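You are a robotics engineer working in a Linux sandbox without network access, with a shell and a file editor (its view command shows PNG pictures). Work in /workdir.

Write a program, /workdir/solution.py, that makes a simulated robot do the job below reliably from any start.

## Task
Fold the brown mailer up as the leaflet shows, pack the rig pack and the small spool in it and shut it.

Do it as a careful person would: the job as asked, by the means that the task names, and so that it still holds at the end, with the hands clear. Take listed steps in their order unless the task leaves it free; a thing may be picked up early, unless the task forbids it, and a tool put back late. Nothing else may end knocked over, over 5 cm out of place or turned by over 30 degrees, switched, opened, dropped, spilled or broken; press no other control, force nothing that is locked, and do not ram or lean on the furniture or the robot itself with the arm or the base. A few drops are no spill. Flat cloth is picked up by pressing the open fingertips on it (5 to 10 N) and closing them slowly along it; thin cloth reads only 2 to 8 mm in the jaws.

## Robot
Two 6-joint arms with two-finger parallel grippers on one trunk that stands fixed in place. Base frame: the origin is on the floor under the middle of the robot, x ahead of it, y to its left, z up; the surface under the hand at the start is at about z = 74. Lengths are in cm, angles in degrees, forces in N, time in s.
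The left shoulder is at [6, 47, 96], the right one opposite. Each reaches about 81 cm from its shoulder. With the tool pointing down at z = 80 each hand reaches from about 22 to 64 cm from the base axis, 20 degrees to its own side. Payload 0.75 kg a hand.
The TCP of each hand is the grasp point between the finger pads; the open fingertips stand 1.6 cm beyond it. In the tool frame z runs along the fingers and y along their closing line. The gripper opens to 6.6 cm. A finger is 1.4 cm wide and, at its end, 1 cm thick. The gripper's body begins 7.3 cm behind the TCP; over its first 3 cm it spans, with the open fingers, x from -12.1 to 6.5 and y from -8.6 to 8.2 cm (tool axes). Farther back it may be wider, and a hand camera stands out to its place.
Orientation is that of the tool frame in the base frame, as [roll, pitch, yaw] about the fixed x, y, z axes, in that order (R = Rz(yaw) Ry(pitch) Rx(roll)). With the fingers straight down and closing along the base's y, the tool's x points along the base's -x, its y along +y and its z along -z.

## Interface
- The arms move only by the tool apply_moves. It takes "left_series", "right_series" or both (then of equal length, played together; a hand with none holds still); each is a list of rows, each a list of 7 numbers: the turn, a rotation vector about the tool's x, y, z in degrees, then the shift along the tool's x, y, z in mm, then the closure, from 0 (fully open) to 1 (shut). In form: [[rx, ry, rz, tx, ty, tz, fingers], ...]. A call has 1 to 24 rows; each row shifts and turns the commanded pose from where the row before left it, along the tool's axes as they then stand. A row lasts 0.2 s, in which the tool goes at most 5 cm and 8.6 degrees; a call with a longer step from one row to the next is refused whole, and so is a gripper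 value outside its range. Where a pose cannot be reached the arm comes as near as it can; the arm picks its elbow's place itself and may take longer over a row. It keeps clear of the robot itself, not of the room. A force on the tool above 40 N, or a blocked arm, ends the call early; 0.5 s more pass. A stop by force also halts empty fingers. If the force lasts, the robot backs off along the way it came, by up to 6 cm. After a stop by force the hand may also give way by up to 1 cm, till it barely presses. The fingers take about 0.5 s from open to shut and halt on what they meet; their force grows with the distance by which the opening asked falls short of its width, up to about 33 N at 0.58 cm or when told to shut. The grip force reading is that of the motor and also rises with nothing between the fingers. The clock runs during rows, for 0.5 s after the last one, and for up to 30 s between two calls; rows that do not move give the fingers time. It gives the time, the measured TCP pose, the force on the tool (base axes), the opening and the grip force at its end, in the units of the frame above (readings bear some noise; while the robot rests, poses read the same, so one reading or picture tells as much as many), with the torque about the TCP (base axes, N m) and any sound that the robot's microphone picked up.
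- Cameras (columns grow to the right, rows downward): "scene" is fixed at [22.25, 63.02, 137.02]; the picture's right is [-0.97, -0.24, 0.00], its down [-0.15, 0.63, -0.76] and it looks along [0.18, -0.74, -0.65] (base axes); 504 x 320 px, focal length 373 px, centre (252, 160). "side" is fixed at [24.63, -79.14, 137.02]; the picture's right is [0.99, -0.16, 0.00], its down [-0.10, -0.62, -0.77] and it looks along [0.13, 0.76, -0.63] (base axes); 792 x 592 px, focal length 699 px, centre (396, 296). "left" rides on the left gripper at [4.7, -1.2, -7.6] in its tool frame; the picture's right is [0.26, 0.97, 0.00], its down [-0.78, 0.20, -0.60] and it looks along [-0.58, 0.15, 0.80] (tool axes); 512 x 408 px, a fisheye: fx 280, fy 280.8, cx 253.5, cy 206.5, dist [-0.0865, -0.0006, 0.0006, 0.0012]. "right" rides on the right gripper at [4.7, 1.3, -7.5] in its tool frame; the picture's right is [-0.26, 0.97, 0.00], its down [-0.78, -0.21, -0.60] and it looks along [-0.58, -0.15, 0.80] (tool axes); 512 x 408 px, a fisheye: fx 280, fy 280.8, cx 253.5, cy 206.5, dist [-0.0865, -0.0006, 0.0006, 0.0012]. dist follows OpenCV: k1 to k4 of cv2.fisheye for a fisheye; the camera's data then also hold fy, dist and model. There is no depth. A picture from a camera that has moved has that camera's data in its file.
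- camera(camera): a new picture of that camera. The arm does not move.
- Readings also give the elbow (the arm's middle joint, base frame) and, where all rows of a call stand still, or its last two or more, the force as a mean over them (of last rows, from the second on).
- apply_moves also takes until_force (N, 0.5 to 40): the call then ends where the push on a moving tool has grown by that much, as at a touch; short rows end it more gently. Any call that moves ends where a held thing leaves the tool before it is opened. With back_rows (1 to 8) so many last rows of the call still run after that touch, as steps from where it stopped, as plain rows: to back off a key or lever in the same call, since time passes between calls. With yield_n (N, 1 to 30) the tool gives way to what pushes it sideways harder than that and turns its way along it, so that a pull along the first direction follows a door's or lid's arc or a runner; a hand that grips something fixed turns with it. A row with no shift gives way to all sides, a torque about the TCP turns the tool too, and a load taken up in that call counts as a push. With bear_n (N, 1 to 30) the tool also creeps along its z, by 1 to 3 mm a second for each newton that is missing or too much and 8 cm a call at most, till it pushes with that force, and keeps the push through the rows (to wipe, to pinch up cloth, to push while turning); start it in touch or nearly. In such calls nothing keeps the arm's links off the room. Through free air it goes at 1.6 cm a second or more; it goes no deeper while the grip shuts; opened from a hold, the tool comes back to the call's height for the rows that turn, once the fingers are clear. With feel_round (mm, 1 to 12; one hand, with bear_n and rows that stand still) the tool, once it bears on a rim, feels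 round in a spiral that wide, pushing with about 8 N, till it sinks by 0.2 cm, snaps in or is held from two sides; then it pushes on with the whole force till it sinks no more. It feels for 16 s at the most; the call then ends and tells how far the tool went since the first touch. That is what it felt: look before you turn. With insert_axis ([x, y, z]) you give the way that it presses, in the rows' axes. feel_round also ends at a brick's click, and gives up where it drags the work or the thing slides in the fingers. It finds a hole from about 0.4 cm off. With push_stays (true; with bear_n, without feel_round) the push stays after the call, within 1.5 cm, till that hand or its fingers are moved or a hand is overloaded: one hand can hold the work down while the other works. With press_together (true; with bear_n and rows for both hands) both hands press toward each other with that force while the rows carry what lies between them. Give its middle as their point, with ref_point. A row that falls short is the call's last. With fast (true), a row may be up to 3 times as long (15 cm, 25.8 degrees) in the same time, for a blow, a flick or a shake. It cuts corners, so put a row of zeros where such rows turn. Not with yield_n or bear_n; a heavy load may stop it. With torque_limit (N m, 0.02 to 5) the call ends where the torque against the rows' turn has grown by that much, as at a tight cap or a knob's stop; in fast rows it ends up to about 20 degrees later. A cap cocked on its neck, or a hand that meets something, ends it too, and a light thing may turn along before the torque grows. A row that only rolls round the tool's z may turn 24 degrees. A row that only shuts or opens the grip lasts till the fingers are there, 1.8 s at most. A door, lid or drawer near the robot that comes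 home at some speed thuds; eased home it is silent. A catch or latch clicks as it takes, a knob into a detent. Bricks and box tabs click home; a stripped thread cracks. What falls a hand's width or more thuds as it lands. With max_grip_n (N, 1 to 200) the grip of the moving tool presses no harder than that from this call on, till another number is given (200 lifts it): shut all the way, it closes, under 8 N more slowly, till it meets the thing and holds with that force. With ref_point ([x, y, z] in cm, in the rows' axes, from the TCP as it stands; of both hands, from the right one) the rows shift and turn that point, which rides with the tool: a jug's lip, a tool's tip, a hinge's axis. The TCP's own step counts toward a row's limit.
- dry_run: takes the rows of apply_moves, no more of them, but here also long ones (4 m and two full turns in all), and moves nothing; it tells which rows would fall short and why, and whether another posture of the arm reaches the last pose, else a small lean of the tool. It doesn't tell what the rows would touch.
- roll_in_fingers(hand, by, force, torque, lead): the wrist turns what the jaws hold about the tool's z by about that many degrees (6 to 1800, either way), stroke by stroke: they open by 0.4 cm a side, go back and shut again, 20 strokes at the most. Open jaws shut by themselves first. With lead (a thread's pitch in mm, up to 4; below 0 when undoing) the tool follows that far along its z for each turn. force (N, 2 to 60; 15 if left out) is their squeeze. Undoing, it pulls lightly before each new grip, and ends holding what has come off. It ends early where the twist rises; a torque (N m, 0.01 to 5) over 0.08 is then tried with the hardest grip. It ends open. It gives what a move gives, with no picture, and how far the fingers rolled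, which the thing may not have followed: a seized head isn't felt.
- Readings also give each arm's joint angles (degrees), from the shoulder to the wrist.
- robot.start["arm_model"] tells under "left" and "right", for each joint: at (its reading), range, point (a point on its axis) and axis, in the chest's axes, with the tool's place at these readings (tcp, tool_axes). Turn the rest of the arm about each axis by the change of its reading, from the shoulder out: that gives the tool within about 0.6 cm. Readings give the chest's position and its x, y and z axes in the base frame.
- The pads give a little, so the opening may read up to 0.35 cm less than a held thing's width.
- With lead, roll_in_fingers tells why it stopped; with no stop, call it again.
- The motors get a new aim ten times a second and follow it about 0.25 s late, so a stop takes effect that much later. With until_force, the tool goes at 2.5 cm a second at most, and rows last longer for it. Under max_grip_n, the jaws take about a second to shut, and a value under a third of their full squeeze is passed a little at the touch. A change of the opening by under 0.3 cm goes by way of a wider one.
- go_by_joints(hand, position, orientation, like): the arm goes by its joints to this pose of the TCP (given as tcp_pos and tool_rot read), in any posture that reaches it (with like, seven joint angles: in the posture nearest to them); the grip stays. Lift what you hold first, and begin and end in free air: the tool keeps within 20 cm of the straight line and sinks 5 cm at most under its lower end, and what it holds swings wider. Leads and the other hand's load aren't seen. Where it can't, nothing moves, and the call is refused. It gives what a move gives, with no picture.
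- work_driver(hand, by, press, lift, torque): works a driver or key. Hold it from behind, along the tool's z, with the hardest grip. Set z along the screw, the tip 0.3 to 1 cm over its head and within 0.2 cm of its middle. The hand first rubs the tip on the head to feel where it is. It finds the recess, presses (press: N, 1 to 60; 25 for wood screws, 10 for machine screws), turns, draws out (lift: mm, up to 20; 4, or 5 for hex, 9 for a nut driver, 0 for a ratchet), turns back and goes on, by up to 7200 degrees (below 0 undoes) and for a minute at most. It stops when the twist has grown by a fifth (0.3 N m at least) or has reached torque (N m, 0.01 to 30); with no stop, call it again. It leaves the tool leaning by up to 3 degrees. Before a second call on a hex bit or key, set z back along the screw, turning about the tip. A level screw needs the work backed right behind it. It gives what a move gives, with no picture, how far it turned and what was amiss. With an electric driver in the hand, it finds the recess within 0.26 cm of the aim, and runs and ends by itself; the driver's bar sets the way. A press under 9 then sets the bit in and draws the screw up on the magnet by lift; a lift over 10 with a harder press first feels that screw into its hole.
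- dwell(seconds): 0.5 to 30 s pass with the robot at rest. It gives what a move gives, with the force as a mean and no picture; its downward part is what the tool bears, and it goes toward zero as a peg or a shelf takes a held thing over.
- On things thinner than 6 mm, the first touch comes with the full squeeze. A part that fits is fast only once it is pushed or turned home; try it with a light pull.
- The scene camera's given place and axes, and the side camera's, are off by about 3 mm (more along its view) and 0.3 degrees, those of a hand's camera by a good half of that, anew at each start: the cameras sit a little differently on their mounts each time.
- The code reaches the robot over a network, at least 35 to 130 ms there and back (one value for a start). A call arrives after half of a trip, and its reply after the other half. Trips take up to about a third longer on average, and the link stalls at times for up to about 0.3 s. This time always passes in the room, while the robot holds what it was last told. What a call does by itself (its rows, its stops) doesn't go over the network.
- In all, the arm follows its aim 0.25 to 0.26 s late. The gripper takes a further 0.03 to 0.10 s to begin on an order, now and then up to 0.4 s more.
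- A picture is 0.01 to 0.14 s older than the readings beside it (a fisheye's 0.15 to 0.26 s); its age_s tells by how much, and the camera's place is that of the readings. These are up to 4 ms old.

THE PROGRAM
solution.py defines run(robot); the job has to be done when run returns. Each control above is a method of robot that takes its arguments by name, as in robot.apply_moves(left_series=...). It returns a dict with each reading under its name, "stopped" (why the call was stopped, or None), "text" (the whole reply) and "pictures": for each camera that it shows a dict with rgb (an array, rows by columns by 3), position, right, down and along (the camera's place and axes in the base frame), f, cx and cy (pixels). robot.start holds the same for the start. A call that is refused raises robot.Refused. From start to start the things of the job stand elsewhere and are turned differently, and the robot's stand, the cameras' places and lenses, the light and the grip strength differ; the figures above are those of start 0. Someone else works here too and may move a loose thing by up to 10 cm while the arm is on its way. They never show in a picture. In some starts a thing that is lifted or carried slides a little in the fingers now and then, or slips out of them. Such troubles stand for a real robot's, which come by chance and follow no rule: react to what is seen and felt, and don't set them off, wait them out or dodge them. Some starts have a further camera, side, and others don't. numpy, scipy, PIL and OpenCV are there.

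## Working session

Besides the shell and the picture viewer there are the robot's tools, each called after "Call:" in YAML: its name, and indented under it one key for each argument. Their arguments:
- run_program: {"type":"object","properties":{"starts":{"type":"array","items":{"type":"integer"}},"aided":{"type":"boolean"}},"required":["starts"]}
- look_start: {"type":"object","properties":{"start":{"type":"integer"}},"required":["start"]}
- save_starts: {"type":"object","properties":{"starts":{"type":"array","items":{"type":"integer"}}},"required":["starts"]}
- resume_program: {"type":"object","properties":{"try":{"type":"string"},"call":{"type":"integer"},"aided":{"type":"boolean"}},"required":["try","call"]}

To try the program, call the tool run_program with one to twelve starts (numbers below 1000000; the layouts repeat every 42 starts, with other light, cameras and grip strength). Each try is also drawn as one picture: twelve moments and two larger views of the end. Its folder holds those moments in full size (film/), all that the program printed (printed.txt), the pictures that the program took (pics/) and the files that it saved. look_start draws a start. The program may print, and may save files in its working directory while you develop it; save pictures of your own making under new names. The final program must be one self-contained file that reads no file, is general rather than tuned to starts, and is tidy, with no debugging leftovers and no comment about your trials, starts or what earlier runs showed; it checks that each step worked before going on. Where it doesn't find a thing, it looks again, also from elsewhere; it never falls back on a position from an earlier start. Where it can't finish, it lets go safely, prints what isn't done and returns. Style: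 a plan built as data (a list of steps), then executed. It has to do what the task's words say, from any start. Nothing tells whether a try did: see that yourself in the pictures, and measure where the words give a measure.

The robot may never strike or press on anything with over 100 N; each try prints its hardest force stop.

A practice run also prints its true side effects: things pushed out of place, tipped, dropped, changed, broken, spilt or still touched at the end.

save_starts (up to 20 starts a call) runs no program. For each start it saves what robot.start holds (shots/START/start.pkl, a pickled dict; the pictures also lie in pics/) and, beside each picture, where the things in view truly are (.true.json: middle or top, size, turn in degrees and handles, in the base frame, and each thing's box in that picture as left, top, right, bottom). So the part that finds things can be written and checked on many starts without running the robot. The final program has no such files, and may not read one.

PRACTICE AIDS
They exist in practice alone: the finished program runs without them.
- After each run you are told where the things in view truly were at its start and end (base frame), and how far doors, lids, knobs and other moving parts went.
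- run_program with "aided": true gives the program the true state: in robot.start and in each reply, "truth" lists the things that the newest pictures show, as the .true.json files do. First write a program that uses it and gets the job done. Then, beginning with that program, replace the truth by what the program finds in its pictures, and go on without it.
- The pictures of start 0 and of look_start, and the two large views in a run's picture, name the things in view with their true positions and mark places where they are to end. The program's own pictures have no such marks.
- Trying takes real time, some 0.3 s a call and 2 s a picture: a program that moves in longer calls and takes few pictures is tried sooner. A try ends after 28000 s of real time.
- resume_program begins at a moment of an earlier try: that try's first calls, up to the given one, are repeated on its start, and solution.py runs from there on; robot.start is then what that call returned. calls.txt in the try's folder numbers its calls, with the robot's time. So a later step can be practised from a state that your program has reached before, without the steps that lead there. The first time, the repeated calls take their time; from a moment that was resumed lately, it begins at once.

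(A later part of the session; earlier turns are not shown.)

Call:
run_program:
  starts: [45,49,50,51,52,54,55,56,58,60]
  aided: true

```text
start 45: the program ran to its end; ended at 205 s after 132 calls; force stops 0; side effects: none; picture: runs/087_start45/film.png
truly, at the start (base frame, cm): brown mailer middle [42.2, 9.3, 74.1], turned -62.0 degrees; rig pack middle [48.8, -25.0, 75.7], turned 10.0 degrees; brown mailer inside top [42.5, 9.5, 74.3], turned -62.0 degrees; small spool middle [50.5, -34.1, 75.7], turned 10.0 degrees; order board middle [49.6, -29.4, 74.4], turned 10.0 degrees; brown mailer front wall middle [35.1, 5.5, 74.1], turned to 0.0 degrees (shut 90.0, open 0.0); brown mailer left front ear middle [30.1, 15.0, 74.1], turned to -0.0 degrees (shut 90.0, open 0.0); brown mailer left outer wall middle [36.6, 19.6, 74.1], turned to -0.0 degrees (shut 90.0, open 0.0); brown mailer left wall top middle [35.1, 22.5, 74.1], turned to -0.0 degrees (shut 90.0, open 0.0); red beaded hook middle [50.9, -46.2, 75.6], turned -76.0 degrees; blue beaded hook middle [41.2, -47.6, 75.6], turned -96.0 degrees; brown mailer right front ear middle [40.3, -3.9, 74.1], turned to -0.0 degrees (shut 90.0, open 0.0); brown mailer back wall middle [49.3, 13.1, 74.1], turned to -0.0 degrees (shut 90.0, open 0.0); brown mailer left inner wall middle [33.6, 25.3, 74.1], turned to -0.0 degrees (shut 90.0, open 0.0); brown mailer left back ear middle [44.1, 22.5, 74.1], turned to 0.0 degrees (shut 90.0, open 0.0); yellow beaded hook middle [32.7, -45.8, 75.6], turned -82.0 degrees
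truly, at the end (base frame, cm): brown mailer middle [38.7, 18.4, 74.2], turned -82.0 degrees; rig pack middle [48.8, -25.0, 75.7], turned 10.0 degrees; brown mailer inside top [39.1, 18.4, 74.3], turned -82.0 degrees; small spool middle [50.5, -34.1, 75.7], turned 10.0 degrees; brown mailer right front ear middle [34.4, 7.0, 76.9], turned to -13.6 degrees (shut 90.0, open 0.0); brown mailer front wall middle [33.5, 17.7, 77.0], turned to 87.4 degrees (shut 90.0, open 0.0); brown mailer right outer wall middle [40.3, 6.7, 74.2], turned to -0.0 degrees (shut 90.0, open 0.0); brown mailer right wall top middle [40.8, 3.5, 74.2], turned to 0.7 degrees (shut 90.0, open 0.0); brown mailer right inner wall middle [41.2, 0.4, 74.2], turned to 0.1 degrees (shut 90.0, open 0.0); brown mailer right back ear middle [48.0, 8.8, 74.2], turned to 1.1 degrees (shut 90.0, open 0.0); brown mailer left front ear middle [31.5, 28.2, 76.9], turned to -13.6 degrees (shut 90.0, open 0.0); brown mailer back wall middle [46.7, 19.5, 74.2], turned to 0.0 degrees (shut 90.0, open 0.0); brown mailer left outer wall middle [37.1, 30.0, 74.2], turned to -0.0 degrees (shut 90.0, open 0.0); brown mailer left back ear middle [45.2, 29.5, 75.7], turned to 42.2 degrees (shut 90.0, open 0.0); brown mailer right lid wing middle [55.9, 10.8, 74.2], turned to 0.9 degrees (shut 90.0, open 0.0); brown mailer left wall top middle [36.7, 33.2, 74.2], turned to 0.0 degrees (shut 90.0, open 0.0)
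truly, parts that move: brown mailer front wall turns from 90 (shut) to 0 (open) degrees: 0 at the start, 0 to 149.9 on the way, 87.4 at the end; brown mailer left front ear turns from 90 (shut) to 0 (open) degrees: -0 at the start, -32.3 to -0 on the way, -13.6 at the end; brown mailer left outer wall turns from 90 (shut) to 0 (open) degrees: -0 at the start, -0 to 0.5 on the way, -0 at the end; brown mailer left wall top turns from 90 (shut) to 0 (open) degrees: -0 at the start, -0 to -0 on the way, 0 at the end; brown mailer right front ear turns from 90 (shut) to 0 (open) degrees: -0 at the start, -32.3 to 1.3 on the way, -13.6 at the end; brown mailer back wall turns from 90 (shut) to 0 (open) degrees: -0 at the start, -0.1 to 0.1 on the way, 0 at the end; brown mailer left inner wall turns from 90 (shut) to 0 (open) degrees: -0 at the start, -0 to -0 on the way, -0 at the end; brown mailer left back ear turns from 90 (shut) to 0 (open) degrees: 0 at the start, 0 to 83.9 on the way, 42.2 at the end

start 49: the program ran to its end; ended at 221 s after 149 calls; force stops 2, the hardest at 40 N; side effects: none; picture: runs/087_start49/film.png
truly, at the start (base frame, cm): brown mailer middle [33.1, 13.1, 74.1], turned -73.0 degrees; rig pack middle [37.9, -22.4, 75.7], turned -104.0 degrees; brown mailer inside top [33.5, 13.3, 74.3], turned -73.0 degrees; small spool middle [28.8, -20.2, 75.7], turned -104.0 degrees; order board middle [33.5, -21.3, 74.4], turned -104.0 degrees; brown mailer right inner wall middle [38.6, -4.1, 74.1], turned to -0.0 degrees (shut 90.0, open 0.0); brown mailer right wall top middle [37.6, -1.1, 74.1], turned to -0.0 degrees (shut 90.0, open 0.0); brown mailer right outer wall middle [36.7, 1.9, 74.1], turned to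 -0.0 degrees (shut 90.0, open 0.0); brown mailer right front ear middle [28.8, 0.5, 74.1], turned to -0.0 degrees (shut 90.0, open 0.0); red beaded hook middle [45.9, -36.2, 75.6], turned -76.0 degrees; brown mailer right back ear middle [43.9, 5.3, 74.1], turned to 0.0 degrees (shut 90.0, open 0.0); blue beaded hook middle [36.2, -37.6, 75.6], turned -96.0 degrees; yellow beaded hook middle [27.7, -35.8, 75.6], turned -82.0 degrees; brown mailer front wall middle [25.5, 10.7, 74.1], turned to 0.0 degrees (shut 90.0, open 0.0); brown mailer left front ear middle [22.4, 21.0, 74.1], turned to -0.0 degrees (shut 90.0, open 0.0); brown mailer left outer wall middle [29.6, 24.4, 74.1], turned to -0.0 degrees (shut 90.0, open 0.0)
truly, at the end (base frame, cm): brown mailer middle [38.8, 19.2, 74.2], turned -83.0 degrees; rig pack middle [37.9, -22.4, 75.7], turned -104.0 degrees; brown mailer inside top [39.2, 19.3, 74.3], turned -83.0 degrees; small spool middle [28.8, -20.2, 75.7], turned -104.0 degrees; brown mailer right front ear middle [34.3, 7.9, 76.9], turned to -18.2 degrees (shut 90.0, open 0.0); brown mailer front wall middle [33.6, 18.6, 77.0], turned to 88.6 degrees (shut 90.0, open 0.0); brown mailer right outer wall middle [40.3, 7.6, 74.2], turned to 0.0 degrees (shut 90.0, open 0.0); brown mailer right wall top middle [40.7, 4.4, 74.2], turned to 0.6 degrees (shut 90.0, open 0.0); brown mailer right inner wall middle [41.1, 1.3, 74.2], turned to -0.0 degrees (shut 90.0, open 0.0); brown mailer right back ear middle [48.0, 9.6, 74.2], turned to 0.9 degrees (shut 90.0, open 0.0); brown mailer left front ear middle [31.5, 29.0, 76.9], turned to -18.2 degrees (shut 90.0, open 0.0); brown mailer back wall middle [46.8, 20.3, 74.1], turned to 0.0 degrees (shut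 90.0, open 0.0); brown mailer left outer wall middle [37.2, 30.9, 74.2], turned to 0.0 degrees (shut 90.0, open 0.0); brown mailer left back ear middle [45.3, 30.3, 75.7], turned to 44.6 degrees (shut 90.0, open 0.0); brown mailer left wall top middle [36.8, 34.1, 74.2], turned to 0.0 degrees (shut 90.0, open 0.0); brown mailer right lid wing middle [55.9, 11.6, 74.2], turned to 0.6 degrees (shut 90.0, open 0.0)
truly, parts that move: brown mailer right inner wall turns from 90 (shut) to 0 (open) degrees: -0 at the start, -0.1 to -0 on the way, -0 at the end; brown mailer right wall top turns from 90 (shut) to 0 (open) degrees: -0 at the start, -0.1 to 0.6 on the way, 0.6 at the end; brown mailer right outer wall turns from 90 (shut) to 0 (open) degrees: -0 at the start, -0.1 to 0.6 on the way, 0 at the end; brown mailer right front ear turns from 90 (shut) to 0 (open) degrees: -0 at the start, -41.5 to 1 on the way, -18.2 at the end; brown mailer right back ear turns from 90 (shut) to 0 (open) degrees: 0 at the start, 0 to 1 on the way, 0.9 at the end; brown mailer front wall turns from 90 (shut) to 0 (open) degrees: 0 at the start, 0 to 152.4 on the way, 88.6 at the end; brown mailer left front ear turns from 90 (shut) to 0 (open) degrees: -0 at the start, -41.5 to -0 on the way, -18.2 at the end; brown mailer left outer wall turns from 90 (shut) to 0 (open) degrees: -0 at the start, -0 to 0.5 on the way, 0 at the end

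start 50: the program ran to its end; ended at 215 s after 132 calls; force stops 0; side effects: none; picture: runs/087_start50/film.png
truly, at the start (base frame, cm): brown mailer middle [37.9, 9.3, 74.1], turned -60.0 degrees; rig pack middle [46.7, -27.6, 75.7], turned -103.0 degrees; brown mailer inside top [38.3, 9.5, 74.3], turned -60.0 degrees; small spool middle [37.6, -25.5, 75.7], turned -103.0 degrees; order board middle [42.3, -26.6, 74.4], turned -103.0 degrees; brown mailer front wall middle [31.0, 5.3, 74.1], turned to 0.0 degrees (shut 90.0, open 0.0); brown mailer left front ear middle [25.7, 14.7, 74.1], turned to -0.0 degrees (shut 90.0, open 0.0); brown mailer left outer wall middle [32.1, 19.5, 74.1], turned to -0.0 degrees (shut 90.0, open 0.0); brown mailer left wall top middle [30.4, 22.3, 74.1], turned to -0.0 degrees (shut 90.0, open 0.0); brown mailer right front ear middle [36.4, -3.9, 74.1], turned to -0.0 degrees (shut 90.0, open 0.0); brown mailer left inner wall middle [28.9, 25.0, 74.1], turned to -0.0 degrees (shut 90.0, open 0.0); brown mailer right inner wall middle [46.9, -6.4, 74.1], turned to -0.0 degrees (shut 90.0, open 0.0); brown mailer back wall middle [44.9, 13.3, 74.1], turned to -0.0 degrees (shut 90.0, open 0.0); brown mailer right outer wall middle [43.8, -0.9, 74.1], turned to -0.0 degrees (shut 90.0, open 0.0); brown mailer left back ear middle [39.4, 22.6, 74.1], turned to 0.0 degrees (shut 90.0, open 0.0); brown mailer right wall top middle [45.4, -3.7, 74.1], turned to -0.0 degrees (shut 90.0, open 0.0)
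truly, at the end (base frame, cm): brown mailer middle [38.1, 19.7, 74.2], turned -83.0 degrees; rig pack middle [46.7, -27.6, 75.7], turned -103.0 degrees; brown mailer inside top [38.5, 19.7, 74.3], turned -83.0 degrees; small spool middle [37.6, -25.5, 75.7], turned -103.0 degrees; brown mailer right front ear middle [33.7, 8.4, 76.9], turned to -15.1 degrees (shut 90.0, open 0.0); brown mailer front wall middle [32.9, 19.0, 77.0], turned to 87.8 degrees (shut 90.0, open 0.0); brown mailer right outer wall middle [39.6, 8.0, 74.2], turned to 0.0 degrees (shut 90.0, open 0.0); brown mailer right wall top middle [40.0, 4.8, 74.2], turned to 0.7 degrees (shut 90.0, open 0.0); brown mailer right inner wall middle [40.4, 1.7, 74.2], turned to 0.0 degrees (shut 90.0, open 0.0); brown mailer right back ear middle [47.3, 10.0, 74.2], turned to 0.8 degrees (shut 90.0, open 0.0); brown mailer left front ear middle [31.0, 29.5, 76.9], turned to -15.1 degrees (shut 90.0, open 0.0); brown mailer back wall middle [46.1, 20.7, 74.2], turned to 0.0 degrees (shut 90.0, open 0.0); brown mailer left outer wall middle [36.6, 31.3, 74.2], turned to -0.0 degrees (shut 90.0, open 0.0); brown mailer left back ear middle [44.7, 30.8, 75.7], turned to 41.8 degrees (shut 90.0, open 0.0); brown mailer right lid wing middle [55.2, 12.0, 74.2], turned to 0.5 degrees (shut 90.0, open 0.0); brown mailer left wall top middle [36.2, 34.5, 74.2], turned to 0.1 degrees (shut 90.0, open 0.0)
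truly, parts that move: brown mailer front wall turns from 90 (shut) to 0 (open) degrees: 0 at the start, 0 to 150.4 on the way, 87.8 at the end; brown mailer left front ear turns from 90 (shut) to 0 (open) degrees: -0 at the start, -34.6 to -0 on the way, -15.1 at the end; brown mailer left outer wall turns from 90 (shut) to 0 (open) degrees: -0 at the start, -0 to 0.7 on the way, -0 at the end; brown mailer left wall top turns from 90 (shut) to 0 (open) degrees: -0 at the start, -0 to 0.1 on the way, 0.1 at the end; brown mailer right front ear turns from 90 (shut) to 0 (open) degrees: -0 at the start, -34.6 to 0.8 on the way, -15.1 at the end; brown mailer left inner wall turns from 90 (shut) to 0 (open) degrees: -0 at the start, -0 to -0 on the way, 0 at the end; brown mailer right inner wall turns from 90 (shut) to 0 (open) degrees: -0 at the start, -0.1 to -0 on the way, 0 at the end; brown mailer back wall turns from 90 (shut) to 0 (open) degrees: -0 at the start, -0.1 to 0.1 on the way, 0 at the end

start 51: the program ran to its end; ended at 202 s after 138 calls; force stops 1, the hardest at 40 N; side effects: none; picture: runs/087_start51/film.png
truly, at the start (base frame, cm): brown mailer middle [41.8, 16.6, 74.1], turned -67.0 degrees; rig pack middle [46.1, -23.7, 75.7], turned 179.0 degrees; brown mailer inside top [42.2, 16.7, 74.3], turned -67.0 degrees; small spool middle [46.2, -14.4, 75.7], turned 179.0 degrees; brown mailer front wall middle [34.4, 13.5, 74.1], turned to 0.0 degrees (shut 90.0, open 0.0); order board middle [46.1, -19.2, 74.4], turned 179.0 degrees; brown mailer left front ear middle [30.3, 23.4, 74.1], turned to -0.0 degrees (shut 90.0, open 0.0); brown mailer right front ear middle [38.6, 3.6, 74.1], turned to -0.0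 degrees (shut 90.0, open 0.0); brown mailer left outer wall middle [37.2, 27.4, 74.1], turned to -0.0 degrees (shut 90.0, open 0.0); brown mailer right inner wall middle [48.8, -0.2, 74.1], turned to -0.0 degrees (shut 90.0, open 0.0); brown mailer right wall top middle [47.6, 2.7, 74.1], turned to -0.0 degrees (shut 90.0, open 0.0); brown mailer left wall top middle [36.0, 30.4, 74.1], turned to -0.0 degrees (shut 90.0, open 0.0); brown mailer right outer wall middle [46.3, 5.7, 74.1], turned to -0.0 degrees (shut 90.0, open 0.0); brown mailer left inner wall middle [34.8, 33.3, 74.1], turned to -0.0 degrees (shut 90.0, open 0.0); brown mailer back wall middle [49.2, 19.7, 74.1], turned to -0.0 degrees (shut 90.0, open 0.0); brown mailer left back ear middle [44.9, 29.5, 74.1], turned to 0.0 degrees (shut 90.0, open 0.0)
truly, at the end (base frame, cm): brown mailer middle [39.1, 17.2, 74.2], turned -80.0 degrees; rig pack middle [46.1, -23.7, 75.7], turned 179.0 degrees; brown mailer inside top [39.5, 17.3, 74.3], turned -80.0 degrees; small spool middle [46.2, -14.4, 75.7], turned 179.0 degrees; brown mailer right front ear middle [35.0, 5.8, 76.9], turned to -23.5 degrees (shut 90.0, open 0.0); brown mailer front wall middle [34.0, 16.3, 77.0], turned to 89.6 degrees (shut 90.0, open 0.0); brown mailer right outer wall middle [41.2, 5.6, 74.2], turned to -0.0 degrees (shut 90.0, open 0.0); brown mailer right wall top middle [41.7, 2.5, 74.2], turned to 0.6 degrees (shut 90.0, open 0.0); brown mailer right inner wall middle [42.3, -0.6, 74.2], turned to 0.1 degrees (shut 90.0, open 0.0); brown mailer right back ear middle [48.8, 8.0, 74.2], turned to 0.4 degrees (shut 90.0, open 0.0); brown mailer left front ear middle [31.3, 26.5, 76.9], turned to -23.5 degrees (shut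 90.0, open 0.0); brown mailer back wall middle [47.0, 18.6, 74.2], turned to 0.0 degrees (shut 90.0, open 0.0); brown mailer left outer wall middle [37.1, 28.8, 74.2], turned to -0.0 degrees (shut 90.0, open 0.0); brown mailer left back ear middle [45.1, 28.6, 75.6], turned to 40.1 degrees (shut 90.0, open 0.0); brown mailer left wall top middle [36.5, 32.0, 74.2], turned to 0.1 degrees (shut 90.0, open 0.0); brown mailer right lid wing middle [56.5, 10.3, 74.2], turned to 0.3 degrees (shut 90.0, open 0.0)
truly, parts that move: brown mailer front wall turns from 90 (shut) to 0 (open) degrees: 0 at the start, 0 to 154.7 on the way, 89.6 at the end; brown mailer left front ear turns from 90 (shut) to 0 (open) degrees: -0 at the start, -49 to -0 on the way, -23.5 at the end; brown mailer right front ear turns from 90 (shut) to 0 (open) degrees: -0 at the start, -49 to 0.2 on the way, -23.5 at the end; brown mailer left outer wall turns from 90 (shut) to 0 (open) degrees: -0 at the start, -0 to 0.5 on the way, -0 at the end; brown mailer right inner wall turns from 90 (shut) to 0 (open) degrees: -0 at the start, -0.1 to 0.1 on the way, 0.1 at the end; brown mailer right wall top turns from 90 (shut) to 0 (open) degrees: -0 at the start, -0.2 to 0.6 on the way, 0.6 at the end; brown mailer left wall top turns from 90 (shut) to 0 (open) degrees: -0 at the start, -0.1 to 0.1 on the way, 0.1 at the end; brown mailer right outer wall turns from 90 (shut) to 0 (open) degrees: -0 at the start, -0.1 to 0.6 on the way, -0 at the end

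start 52: the program ran to its end; ended at 245 s after 177 calls; force stops 0; side effects: none; picture: runs/087_start52/film.png
truly, at the start (base frame, cm): brown mailer middle [36.9, 19.1, 74.1], turned -121.0 degrees; rig pack middle [39.0, -18.9, 75.7], turned 80.0 degrees; brown mailer inside top [37.2, 18.9, 74.3], turned -121.0 degrees; small spool middle [48.1, -20.5, 75.7], turned 80.0 degrees; brown mailer right inner wall middle [27.6, 3.5, 74.1], turned to -0.0 degrees (shut 90.0, open 0.0); brown mailer right back ear middle [38.2, 5.9, 74.1], turned to 0.0 degrees (shut 90.0, open 0.0); brown mailer right wall top middle [29.2, 6.2, 74.1], turned to -0.0 degrees (shut 90.0, open 0.0); order board middle [43.4, -19.7, 74.4], turned 80.0 degrees; brown mailer right lid wing middle [45.6, 2.5, 74.1], turned to 0.0 degrees (shut 90.0, open 0.0); brown mailer right outer wall middle [30.9, 9.0, 74.1], turned to -0.0 degrees (shut 90.0, open 0.0); brown mailer front wall middle [30.0, 23.2, 74.1], turned to 0.0 degrees (shut 90.0, open 0.0); brown mailer right front ear middle [24.6, 13.9, 74.1], turned to -0.0 degrees (shut 90.0, open 0.0); brown mailer left front ear middle [35.6, 32.4, 74.1], turned to -0.0 degrees (shut 90.0, open 0.0); brown mailer back wall middle [43.8, 15.0, 74.1], turned to -0.0 degrees (shut 90.0, open 0.0); brown mailer left outer wall middle [42.9, 29.2, 74.1], turned to -0.0 degrees (shut 90.0, open 0.0); brown mailer lid middle [50.6, 11.0, 74.1], turned to -0.0 degrees (shut 90.0, open 0.0)
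truly, at the end (base frame, cm): brown mailer middle [39.3, 18.3, 74.2], turned -83.0 degrees; rig pack middle [39.0, -18.9, 75.7], turned 80.0 degrees; brown mailer inside top [39.7, 18.3, 74.3], turned -83.0 degrees; small spool middle [48.1, -20.5, 75.7], turned 80.0 degrees; brown mailer right front ear middle [34.8, 7.0, 76.9], turned to -15.0 degrees (shut 90.0, open 0.0); brown mailer front wall middle [34.1, 17.7, 77.0], turned to 87.8 degrees (shut 90.0, open 0.0); brown mailer right outer wall middle [40.7, 6.6, 74.2], turned to -0.0 degrees (shut 90.0, open 0.0); brown mailer right wall top middle [41.1, 3.4, 74.2], turned to 0.7 degrees (shut 90.0, open 0.0); brown mailer right inner wall middle [41.4, 0.3, 74.2], turned to -0.0 degrees (shut 90.0, open 0.0); brown mailer left front ear middle [32.3, 28.2, 76.9], turned to -15.0 degrees (shut 90.0, open 0.0); brown mailer right back ear middle [48.4, 8.5, 74.2], turned to 1.1 degrees (shut 90.0, open 0.0); brown mailer back wall middle [47.4, 19.2, 74.2], turned to -0.0 degrees (shut 90.0, open 0.0); brown mailer left outer wall middle [38.0, 29.9, 74.2], turned to -0.0 degrees (shut 90.0, open 0.0); brown mailer left back ear middle [46.0, 29.2, 75.7], turned to 43.7 degrees (shut 90.0, open 0.0); brown mailer left wall top middle [37.6, 33.2, 74.2], turned to 0.1 degrees (shut 90.0, open 0.0); brown mailer right lid wing middle [56.3, 10.4, 74.2], turned to 1.1 degrees (shut 90.0, open 0.0)
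truly, parts that move: brown mailer right inner wall turns from 90 (shut) to 0 (open) degrees: -0 at the start, -0.1 to 0.1 on the way, -0 at the end; brown mailer right back ear turns from 90 (shut) to 0 (open) degrees: 0 at the start, 0 to 1.4 on the way, 1.1 at the end; brown mailer right wall top turns from 90 (shut) to 0 (open) degrees: -0 at the start, -0 to 0.7 on the way, 0.7 at the end; brown mailer right lid wing turns from 90 (shut) to 0 (open) degrees: 0 at the start, 0 to 1.2 on the way, 1.1 at the end; brown mailer right outer wall turns from 90 (shut) to 0 (open) degrees: -0 at the start, -0.1 to 0.9 on the way, -0 at the end; brown mailer front wall turns from 90 (shut) to 0 (open) degrees: 0 at the start, 0 to 150.6 on the way, 87.8 at the end; brown mailer right front ear turns from 90 (shut) to 0 (open) degrees: -0 at the start, -34.9 to 1.1 on the way, -15 at the end; brown mailer left front ear turns from 90 (shut) to 0 (open) degrees: -0 at the start, -34.9 to 0.4 on the way, -15 at the end

start 54: the program ran to its end; ended at 210 s after 135 calls; force stops 0; side effects: none; picture: runs/087_start54/film.png
truly, at the start (base frame, cm): brown mailer middle [33.2, 19.7, 74.1], turned -101.0 degrees; rig pack middle [46.5, -11.4, 75.7], turned -74.0 degrees; brown mailer inside top [33.6, 19.6, 74.3], turned -101.0 degrees; small spool middle [37.6, -13.9, 75.7], turned -74.0 degrees; brown mailer left outer wall middle [35.5, 31.2, 74.1], turned to -0.0 degrees (shut 90.0, open 0.0); brown mailer left wall top middle [36.1, 34.4, 74.1], turned to -0.0 degrees (shut 90.0, open 0.0); brown mailer left back ear middle [43.1, 28.7, 74.1], turned to 0.0 degrees (shut 90.0, open 0.0); brown mailer left inner wall middle [36.7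, 37.5, 74.1], turned to -0.0 degrees (shut 90.0, open 0.0); brown mailer left front ear middle [27.5, 31.8, 74.1], turned to -0.0 degrees (shut 90.0, open 0.0); brown mailer left lid wing middle [50.8, 26.3, 74.1], turned to 0.0 degrees (shut 90.0, open 0.0); brown mailer back wall middle [41.1, 18.2, 74.1], turned to -0.0 degrees (shut 90.0, open 0.0); brown mailer right inner wall middle [29.8, 1.9, 74.1], turned to -0.0 degrees (shut 90.0, open 0.0); brown mailer front wall middle [25.4, 21.3, 74.1], turned to 0.0 degrees (shut 90.0, open 0.0); brown mailer lid middle [48.9, 16.7, 74.1], turned to -0.0 degrees (shut 90.0, open 0.0); brown mailer right wall top middle [30.4, 5.0, 74.1], turned to -0.0 degrees (shut 90.0, open 0.0); order board middle [42.2, -12.6, 74.4], turned -74.0 degrees
truly, at the end (base frame, cm): brown mailer middle [38.0, 18.6, 74.2], turned -82.0 degrees; rig pack middle [46.5, -11.4, 75.7], turned -74.0 degrees; brown mailer inside top [38.4, 18.7, 74.3], turned -82.0 degrees; small spool middle [37.6, -13.9, 75.7], turned -74.0 degrees; brown mailer right front ear middle [33.5, 7.3, 76.9], turned to -22.6 degrees (shut 90.0, open 0.0); brown mailer front wall middle [32.8, 17.9, 77.0], turned to 89.5 degrees (shut 90.0, open 0.0); brown mailer right outer wall middle [39.7, 7.0, 74.2], turned to -0.0 degrees (shut 90.0, open 0.0); brown mailer right wall top middle [40.1, 3.8, 74.2], turned to 0.7 degrees (shut 90.0, open 0.0); brown mailer right inner wall middle [40.6, 0.7, 74.2], turned to 0.0 degrees (shut 90.0, open 0.0); brown mailer right back ear middle [47.3, 9.1, 74.2], turned to 1.1 degrees (shut 90.0, open 0.0); brown mailer left front ear middle [30.5, 28.2, 76.9], turned to -22.6 degrees (shut 90.0, open 0.0); brown mailer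 back wall middle [45.9, 19.8, 74.2], turned to 0.0 degrees (shut 90.0, open 0.0); brown mailer left outer wall middle [36.3, 30.3, 74.2], turned to 0.0 degrees (shut 90.0, open 0.0); brown mailer left back ear middle [44.3, 29.8, 75.7], turned to 41.8 degrees (shut 90.0, open 0.0); brown mailer right lid wing middle [55.2, 11.2, 74.2], turned to 1.1 degrees (shut 90.0, open 0.0); brown mailer left wall top middle [35.8, 33.5, 74.2], turned to 0.0 degrees (shut 90.0, open 0.0)
truly, parts that move: brown mailer left outer wall turns from 90 (shut) to 0 (open) degrees: -0 at the start, -0 to 0.3 on the way, 0 at the end; brown mailer left wall top turns from 90 (shut) to 0 (open) degrees: -0 at the start, -0.1 to -0 on the way, 0 at the end; brown mailer left back ear turns from 90 (shut) to 0 (open) degrees: 0 at the start, 0 to 82.7 on the way, 41.8 at the end; brown mailer left inner wall turns from 90 (shut) to 0 (open) degrees: -0 at the start, -0.1 to -0 on the way, -0 at the end; brown mailer left front ear turns from 90 (shut) to 0 (open) degrees: -0 at the start, -49 to -0 on the way, -22.6 at the end; brown mailer left lid wing turns from 90 (shut) to 0 (open) degrees: 0 at the start, 0 to 0.5 on the way, 0.5 at the end; brown mailer back wall turns from 90 (shut) to 0 (open) degrees: -0 at the start, -0.1 to 0.1 on the way, 0 at the end; brown mailer right inner wall turns from 90 (shut) to 0 (open) degrees: -0 at the start, -0 to 0.1 on the way, 0 at the end

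start 55: the program ran to its end; ended at 200 s after 133 calls; force stops 0; side effects: none; picture: runs/087_start55/film.png
truly, at the start (base frame, cm): brown mailer middle [37.4, 14.4, 74.1], turned -76.0 degrees; rig pack middle [43.8, -16.5, 75.7], turned -98.0 degrees; brown mailer inside top [37.7, 14.5, 74.3], turned -76.0 degrees; small spool middle [34.6, -15.1, 75.7], turned -98.0 degrees; order board middle [39.3, -15.8, 74.4], turned -98.0 degrees; brown mailer front wall middle [29.6, 12.4, 74.1], turned to 0.0 degrees (shut 90.0, open 0.0); brown mailer right front ear middle [32.3, 2.0, 74.1], turned to -0.0 degrees (shut 90.0, open 0.0); brown mailer right inner wall middle [41.8, -3.2, 74.1], turned to -0.0 degrees (shut 90.0, open 0.0); brown mailer left front ear middle [27.1, 22.8, 74.1], turned to -0.0 degrees (shut 90.0, open 0.0); brown mailer right outer wall middle [40.2, 3.0, 74.1], turned to -0.0 degrees (shut 90.0, open 0.0); brown mailer back wall middle [45.2, 16.3, 74.1], turned to -0.0 degrees (shut 90.0, open 0.0); brown mailer left outer wall middle [34.5, 25.8, 74.1], turned to -0.0 degrees (shut 90.0, open 0.0); brown mailer right wall top middle [41.0, -0.2, 74.1], turned to -0.0 degrees (shut 90.0, open 0.0); brown mailer right back ear middle [47.7, 5.9, 74.1], turned to 0.0 degrees (shut 90.0, open 0.0); brown mailer left wall top middle [33.7, 28.9, 74.1], turned to -0.0 degrees (shut 90.0, open 0.0); brown mailer left back ear middle [42.4, 26.7, 74.1], turned to 0.0 degrees (shut 90.0, open 0.0)
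truly, at the end (base frame, cm): brown mailer middle [39.4, 18.3, 74.2], turned -81.0 degrees; rig pack middle [43.8, -16.5, 75.7], turned -98.0 degrees; brown mailer inside top [39.8, 18.4, 74.3], turned -81.0 degrees; small spool middle [34.6, -15.1, 75.7], turned -98.0 degrees; brown mailer right front ear middle [35.3, 6.9, 76.9], turned to -11.3 degrees (shut 90.0, open 0.0); brown mailer front wall middle [34.1, 17.5, 77.0], turned to 86.7 degrees (shut 90.0, open 0.0); brown mailer right outer wall middle [41.2, 6.7, 74.2], turned to -0.0 degrees (shut 90.0, open 0.0); brown mailer right wall top middle [41.7, 3.5, 74.2], turned to 0.8 degrees (shut 90.0, open 0.0); brown mailer right inner wall middle [42.2, 0.4, 74.2], turned to -0.1 degrees (shut 90.0, open 0.0); brown mailer right back ear middle [48.8, 9.0, 74.2], turned to 0.6 degrees (shut 90.0, open 0.0); brown mailer left front ear middle [32.0, 28.0, 76.9], turned to -11.3 degrees (shut 90.0, open 0.0); brown mailer back wall middle [47.3, 19.6, 74.2], turned to -0.0 degrees (shut 90.0, open 0.0); brown mailer left outer wall middle [37.5, 29.9, 74.2], turned to -0.0 degrees (shut 90.0, open 0.0); brown mailer left back ear middle [45.6, 29.7, 75.6], turned to 40.0 degrees (shut 90.0, open 0.0); brown mailer left wall top middle [37.0, 33.1, 74.2], turned to 0.1 degrees (shut 90.0, open 0.0); brown mailer right lid wing middle [56.7, 11.1, 74.2], turned to 0.4 degrees (shut 90.0, open 0.0)
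truly, parts that move: brown mailer front wall turns from 90 (shut) to 0 (open) degrees: 0 at the start, 0 to 148.8 on the way, 86.7 at the end; brown mailer right front ear turns from 90 (shut) to 0 (open) degrees: -0 at the start, -27.9 to 0.3 on the way, -11.3 at the end; brown mailer right inner wall turns from 90 (shut) to 0 (open) degrees: -0 at the start, -0.1 to -0 on the way, -0.1 at the end; brown mailer left front ear turns from 90 (shut) to 0 (open) degrees: -0 at the start, -27.9 to -0 on the way, -11.3 at the end; brown mailer right outer wall turns from 90 (shut) to 0 (open) degrees: -0 at the start, -0.1 to 0.8 on the way, -0 at the end; brown mailer back wall turns from 90 (shut) to 0 (open) degrees: -0 at the start, -0 to 0.1 on the way, -0 at the end; brown mailer left outer wall turns from 90 (shut) to 0 (open) degrees: -0 at the start, -0 to 0.6 on the way, -0 at the end; brown mailer right wall top turns from 90 (shut) to 0 (open) degrees: -0 at the start, -0.2 to 0.8 on the way, 0.8 at the end

start 56: the program ran to its end; ended at 188 s after 121 calls; force stops 0; side effects: none; picture: runs/087_start56/film.png
truly, at the start (base frame, cm): brown mailer middle [32.6, 14.0, 74.1], turned -66.0 degrees; rig pack middle [38.7, -14.3, 75.7], turned -38.0 degrees; brown mailer inside top [32.9, 14.2, 74.3], turned -66.0 degrees; small spool middle [32.9, -21.6, 75.7], turned -38.0 degrees; order board middle [35.9, -17.8, 74.4], turned -38.0 degrees; brown mailer back wall middle [39.9, 17.2, 74.1], turned to -0.0 degrees (shut 90.0, open 0.0); brown mailer front wall middle [25.2, 10.8, 74.1], turned to 0.0 degrees (shut 90.0, open 0.0); brown mailer right outer wall middle [37.3, 3.2, 74.1], turned to -0.0 degrees (shut 90.0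, open 0.0); brown mailer right inner wall middle [39.9, -2.6, 74.1], turned to -0.0 degrees (shut 90.0, open 0.0); brown mailer right back ear middle [44.1, 7.4, 74.1], turned to 0.0 degrees (shut 90.0, open 0.0); brown mailer right front ear middle [29.7, 1.0, 74.1], turned to -0.0 degrees (shut 90.0, open 0.0); brown mailer right wall top middle [38.6, 0.3, 74.1], turned to -0.0 degrees (shut 90.0, open 0.0); brown mailer left outer wall middle [27.8, 24.7, 74.1], turned to -0.0 degrees (shut 90.0, open 0.0); blue beaded hook middle [36.2, -37.6, 75.6], turned -96.0 degrees; red beaded hook middle [45.9, -36.2, 75.6], turned -76.0 degrees; brown mailer left back ear middle [35.5, 27.0, 74.1], turned to 0.0 degrees (shut 90.0, open 0.0)
truly, at the end (base frame, cm): brown mailer middle [37.9, 18.7, 74.2], turned -74.0 degrees; rig pack middle [38.7, -14.3, 75.7], turned -38.0 degrees; brown mailer inside top [38.3, 18.9, 74.3], turned -74.0 degrees; small spool middle [32.9, -21.6, 75.7], turned -38.0 degrees; brown mailer right front ear middle [35.3, 6.9, 76.9], turned to -14.1 degrees (shut 90.0, open 0.0); brown mailer front wall middle [32.9, 17.3, 77.0], turned to 87.5 degrees (shut 90.0, open 0.0); brown mailer right outer wall middle [41.2, 7.5, 74.2], turned to 0.0 degrees (shut 90.0, open 0.0); brown mailer right wall top middle [42.1, 4.3, 74.2], turned to -0.2 degrees (shut 90.0, open 0.0); brown mailer right inner wall middle [43.0, 1.3, 74.2], turned to 0.1 degrees (shut 90.0, open 0.0); brown mailer right back ear middle [48.5, 10.6, 74.2], turned to 0.0 degrees (shut 90.0, open 0.0); brown mailer left front ear middle [29.4, 27.4, 76.9], turned to -14.1 degrees (shut 90.0, open 0.0); brown mailer back wall middle [45.7, 21.0, 74.2], turned to -0.0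 degrees (shut 90.0, open 0.0); brown mailer left outer wall middle [34.7, 30.0, 74.2], turned to 0.0 degrees (shut 90.0, open 0.0); brown mailer left back ear middle [42.7, 30.8, 75.6], turned to 38.5 degrees (shut 90.0, open 0.0); brown mailer right lid wing middle [56.0, 13.8, 74.2], turned to 0.3 degrees (shut 90.0, open 0.0); brown mailer left wall top middle [33.8, 33.1, 74.2], turned to 0.0 degrees (shut 90.0, open 0.0)
truly, parts that move: brown mailer back wall turns from 90 (shut) to 0 (open) degrees: -0 at the start, -0 to 0.1 on the way, -0 at the end; brown mailer front wall turns from 90 (shut) to 0 (open) degrees: 0 at the start, 0 to 150.1 on the way, 87.5 at the end; brown mailer right outer wall turns from 90 (shut) to 0 (open) degrees: -0 at the start, -0.1 to 0.8 on the way, 0 at the end; brown mailer right inner wall turns from 90 (shut) to 0 (open) degrees: -0 at the start, -0 to 0.6 on the way, 0.1 at the end; brown mailer right back ear turns from 90 (shut) to 0 (open) degrees: 0 at the start, 0 to 0 on the way, 0 at the end; brown mailer right front ear turns from 90 (shut) to 0 (open) degrees: -0 at the start, -33.1 to 0.1 on the way, -14.1 at the end; brown mailer right wall top turns from 90 (shut) to 0 (open) degrees: -0 at the start, -0.6 to -0 on the way, -0.2 at the end; brown mailer left outer wall turns from 90 (shut) to 0 (open) degrees: -0 at the start, -0 to 0.2 on the way, 0 at the end

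start 58: the program ran to its end; ended at 187 s after 121 calls; force stops 0; side effects: none; picture: runs/087_start58/film.png
truly, at the start (base frame, cm): brown mailer middle [36.7, 28.5, 74.1], turned -79.0 degrees; rig pack middle [59.1, -5.5, 75.7], turned -150.0 degrees; brown mailer inside top [37.1, 28.6, 74.3], turned -79.0 degrees; small spool middle [54.4, 2.5, 75.7], turned -150.0 degrees; rig keeper middle [41.0, -73.0, 75.3], turned -90.0 degrees; blue lead weight middle [42.0, -47.2, 75.7], turned -80.0 degrees; yellow lead weight middle [34.6, -44.7, 75.7], turned -104.0 degrees; blue rig braid middle [42.0, -37.8, 75.0]; brown mailer left outer wall middle [34.4, 40.0, 74.1], turned to -0.0 degrees (shut 90.0, open 0.0); brown mailer left back ear middle [42.3, 40.6, 74.1], turned to 0.0 degrees (shut 90.0, open 0.0); brown mailer left wall top middle [33.7, 43.2, 74.1], turned to -0.0 degrees (shut 90.0, open 0.0); rig parts board middle [42.0, -37.5, 74.7], turned -90.0 degrees; brown mailer left inner wall middle [33.1, 46.3, 74.1], turned to -0.0 degrees (shut 90.0, open 0.0); yellow rig braid middle [34.0, -36.3, 75.0]; brown mailer left front ear middle [26.8, 37.5, 74.1], turned to -0.0 degrees (shut 90.0, open 0.0); red rig braid middle [50.8, -36.9, 75.0]
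truly, at the end (base frame, cm): brown mailer middle [37.1, 17.8, 74.2], turned -76.0 degrees; rig pack middle [59.1, -5.5, 75.7], turned -150.0 degrees; brown mailer inside top [37.4, 17.9, 74.3], turned -76.0 degrees; small spool middle [54.4, 2.5, 75.7], turned -150.0 degrees; brown mailer right front ear middle [34.0, 6.0, 76.9], turned to -18.6 degrees (shut 90.0, open 0.0); brown mailer front wall middle [32.0, 16.5, 77.0], turned to 88.7 degrees (shut 90.0, open 0.0); brown mailer right outer wall middle [40.0, 6.4, 74.2], turned to -0.0 degrees (shut 90.0, open 0.0); brown mailer right wall top middle [40.8, 3.3, 74.2], turned to -0.1 degrees (shut 90.0, open 0.0); brown mailer right inner wall middle [41.6, 0.2, 74.2], turned to 0.1 degrees (shut 90.0, open 0.0); brown mailer right back ear middle [47.4, 9.3, 74.2], turned to 0.3 degrees (shut 90.0, open 0.0); brown mailer left front ear middle [28.7, 26.6, 76.9], turned to -18.6 degrees (shut 90.0, open 0.0); brown mailer back wall middle [44.9, 19.8, 74.2], turned to 0.0 degrees (shut 90.0, open 0.0); brown mailer left outer wall middle [34.1, 29.1, 74.2], turned to 0.0 degrees (shut 90.0, open 0.0); brown mailer left back ear middle [42.2, 29.7, 75.6], turned to 38.9 degrees (shut 90.0, open 0.0); brown mailer right lid wing middle [55.0, 12.3, 74.2], turned to 0.2 degrees (shut 90.0, open 0.0); brown mailer left wall top middle [33.3, 32.3, 74.2], turned to 0.1 degrees (shut 90.0, open 0.0)
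truly, parts that move: brown mailer left outer wall turns from 90 (shut) to 0 (open) degrees: -0 at the start, -0.1 to 0.4 on the way, 0 at the end; brown mailer left back ear turns from 90 (shut) to 0 (open) degrees: 0 at the start, 0 to 81.8 on the way, 38.9 at the end; brown mailer left wall top turns from 90 (shut) to 0 (open) degrees: -0 at the start, -0 to 0.1 on the way, 0.1 at the end; brown mailer left inner wall turns from 90 (shut) to 0 (open) degrees: -0 at the start, -0 to -0 on the way, 0 at the end; brown mailer left front ear turns from 90 (shut) to 0 (open) degrees: -0 at the start, -42.4 to -0 on the way, -18.6 at the end; brown mailer left lid wing turns from 90 (shut) to 0 (open) degrees: 0 at the start, 0 to 0.4 on the way, 0.4 at the end; brown mailer back wall turns from 90 (shut) to 0 (open) degrees: -0 at the start, -0 to 0.1 on the way, 0 at the end; brown mailer right inner wall turns from 90 (shut) to 0 (open) degrees: -0 at the start, -0 to 1 on the way, 0.1 at the end

start 60: the program ran to its end; ended at 194 s after 122 calls; force stops 0; side effects: none; picture: runs/087_start60/film.png
truly, at the start (base frame, cm): brown mailer middle [34.1, 11.4, 74.1], turned -73.0 degrees; rig pack middle [55.3, -24.2, 75.7], turned -110.0 degrees; brown mailer inside top [34.4, 11.5, 74.3], turned -73.0 degrees; small spool middle [46.6, -21.0, 75.7], turned -110.0 degrees; brown mailer front wall middle [26.4, 9.0, 74.1], turned to 0.0 degrees (shut 90.0, open 0.0); brown mailer back wall middle [41.8, 13.8, 74.1], turned to -0.0 degrees (shut 90.0, open 0.0); brown mailer right outer wall middle [37.6, 0.2, 74.1], turned to -0.0 degrees (shut 90.0, open 0.0); brown mailer right front ear middle [29.7, -1.2, 74.1], turned to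 -0.0 degrees (shut 90.0, open 0.0); brown mailer right back ear middle [44.8, 3.5, 74.1], turned to 0.0 degrees (shut 90.0, open 0.0); brown mailer right wall top middle [38.5, -2.9, 74.1], turned to -0.0 degrees (shut 90.0, open 0.0); brown mailer left outer wall middle [30.6, 22.6, 74.1], turned to -0.0 degrees (shut 90.0, open 0.0); brown mailer left front ear middle [23.3, 19.3, 74.1], turned to -0.0 degrees (shut 90.0, open 0.0); brown mailer left back ear middle [38.4, 24.0, 74.1], turned to 0.0 degrees (shut 90.0, open 0.0); brown mailer right inner wall middle [39.5, -5.9, 74.1], turned to -0.0 degrees (shut 90.0, open 0.0); brown mailer lid middle [49.3, 16.2, 74.1], turned to -0.0 degrees (shut 90.0, open 0.0); brown mailer left wall top middle [29.6, 25.7, 74.1], turned to -0.0 degrees (shut 90.0, open 0.0)
truly, at the end (base frame, cm): brown mailer middle [39.4, 19.8, 74.2], turned -80.0 degrees; rig pack middle [55.3, -24.2, 75.7], turned -110.0 degrees; brown mailer inside top [39.8, 19.8, 74.3], turned -80.0 degrees; small spool middle [46.6, -21.0, 75.7], turned -110.0 degrees; brown mailer right front ear middle [35.5, 8.2, 76.9], turned to -13.9 degrees (shut 90.0, open 0.0); brown mailer front wall middle [34.2, 18.8, 77.0], turned to 87.5 degrees (shut 90.0, open 0.0); brown mailer right outer wall middle [41.4, 8.2, 74.2], turned to -0.0 degrees (shut 90.0, open 0.0); brown mailer right wall top middle [42.0, 5.0, 74.2], turned to 1.3 degrees (shut 90.0, open 0.0); brown mailer right inner wall middle [42.5, 1.9, 74.2], turned to -0.0 degrees (shut 90.0, open 0.0); brown mailer right back ear middle [49.0, 10.6, 74.2], turned to 0.1 degrees (shut 90.0, open 0.0); brown mailer left front ear middle [31.8, 29.3, 76.9], turned to -13.9 degrees (shut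 90.0, open 0.0); brown mailer back wall middle [47.3, 21.2, 74.2], turned to 0.0 degrees (shut 90.0, open 0.0); brown mailer left outer wall middle [37.4, 31.3, 74.2], turned to -0.0 degrees (shut 90.0, open 0.0); brown mailer left back ear middle [45.4, 31.3, 75.5], turned to 37.0 degrees (shut 90.0, open 0.0); brown mailer left wall top middle [36.8, 34.5, 74.2], turned to 0.0 degrees (shut 90.0, open 0.0); brown mailer right lid wing middle [56.8, 12.9, 74.2], turned to 0.0 degrees (shut 90.0, open 0.0)
truly, parts that move: brown mailer front wall turns from 90 (shut) to 0 (open) degrees: 0 at the start, 0 to 150 on the way, 87.5 at the end; brown mailer back wall turns from 90 (shut) to 0 (open) degrees: -0 at the start, -0 to 0.1 on the way, 0 at the end; brown mailer right outer wall turns from 90 (shut) to 0 (open) degrees: -0 at the start, -0.2 to 0.1 on the way, -0 at the end; brown mailer right front ear turns from 90 (shut) to 0 (open) degrees: -0 at the start, -32.7 to -0 on the way, -13.9 at the end; brown mailer right back ear turns from 90 (shut) to 0 (open) degrees: 0 at the start, 0 to 0.1 on the way, 0.1 at the end; brown mailer right wall top turns from 90 (shut) to 0 (open) degrees: -0 at the start, -0.1 to 1.5 on the way, 1.3 at the end; brown mailer left outer wall turns from 90 (shut) to 0 (open) degrees: -0 at the start, -0 to 0.4 on the way, -0 at the end; brown mailer left front ear turns from 90 (shut) to 0 (open) degrees: -0 at the start, -32.7 to 0.2 on the way, -13.9 at the end
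```

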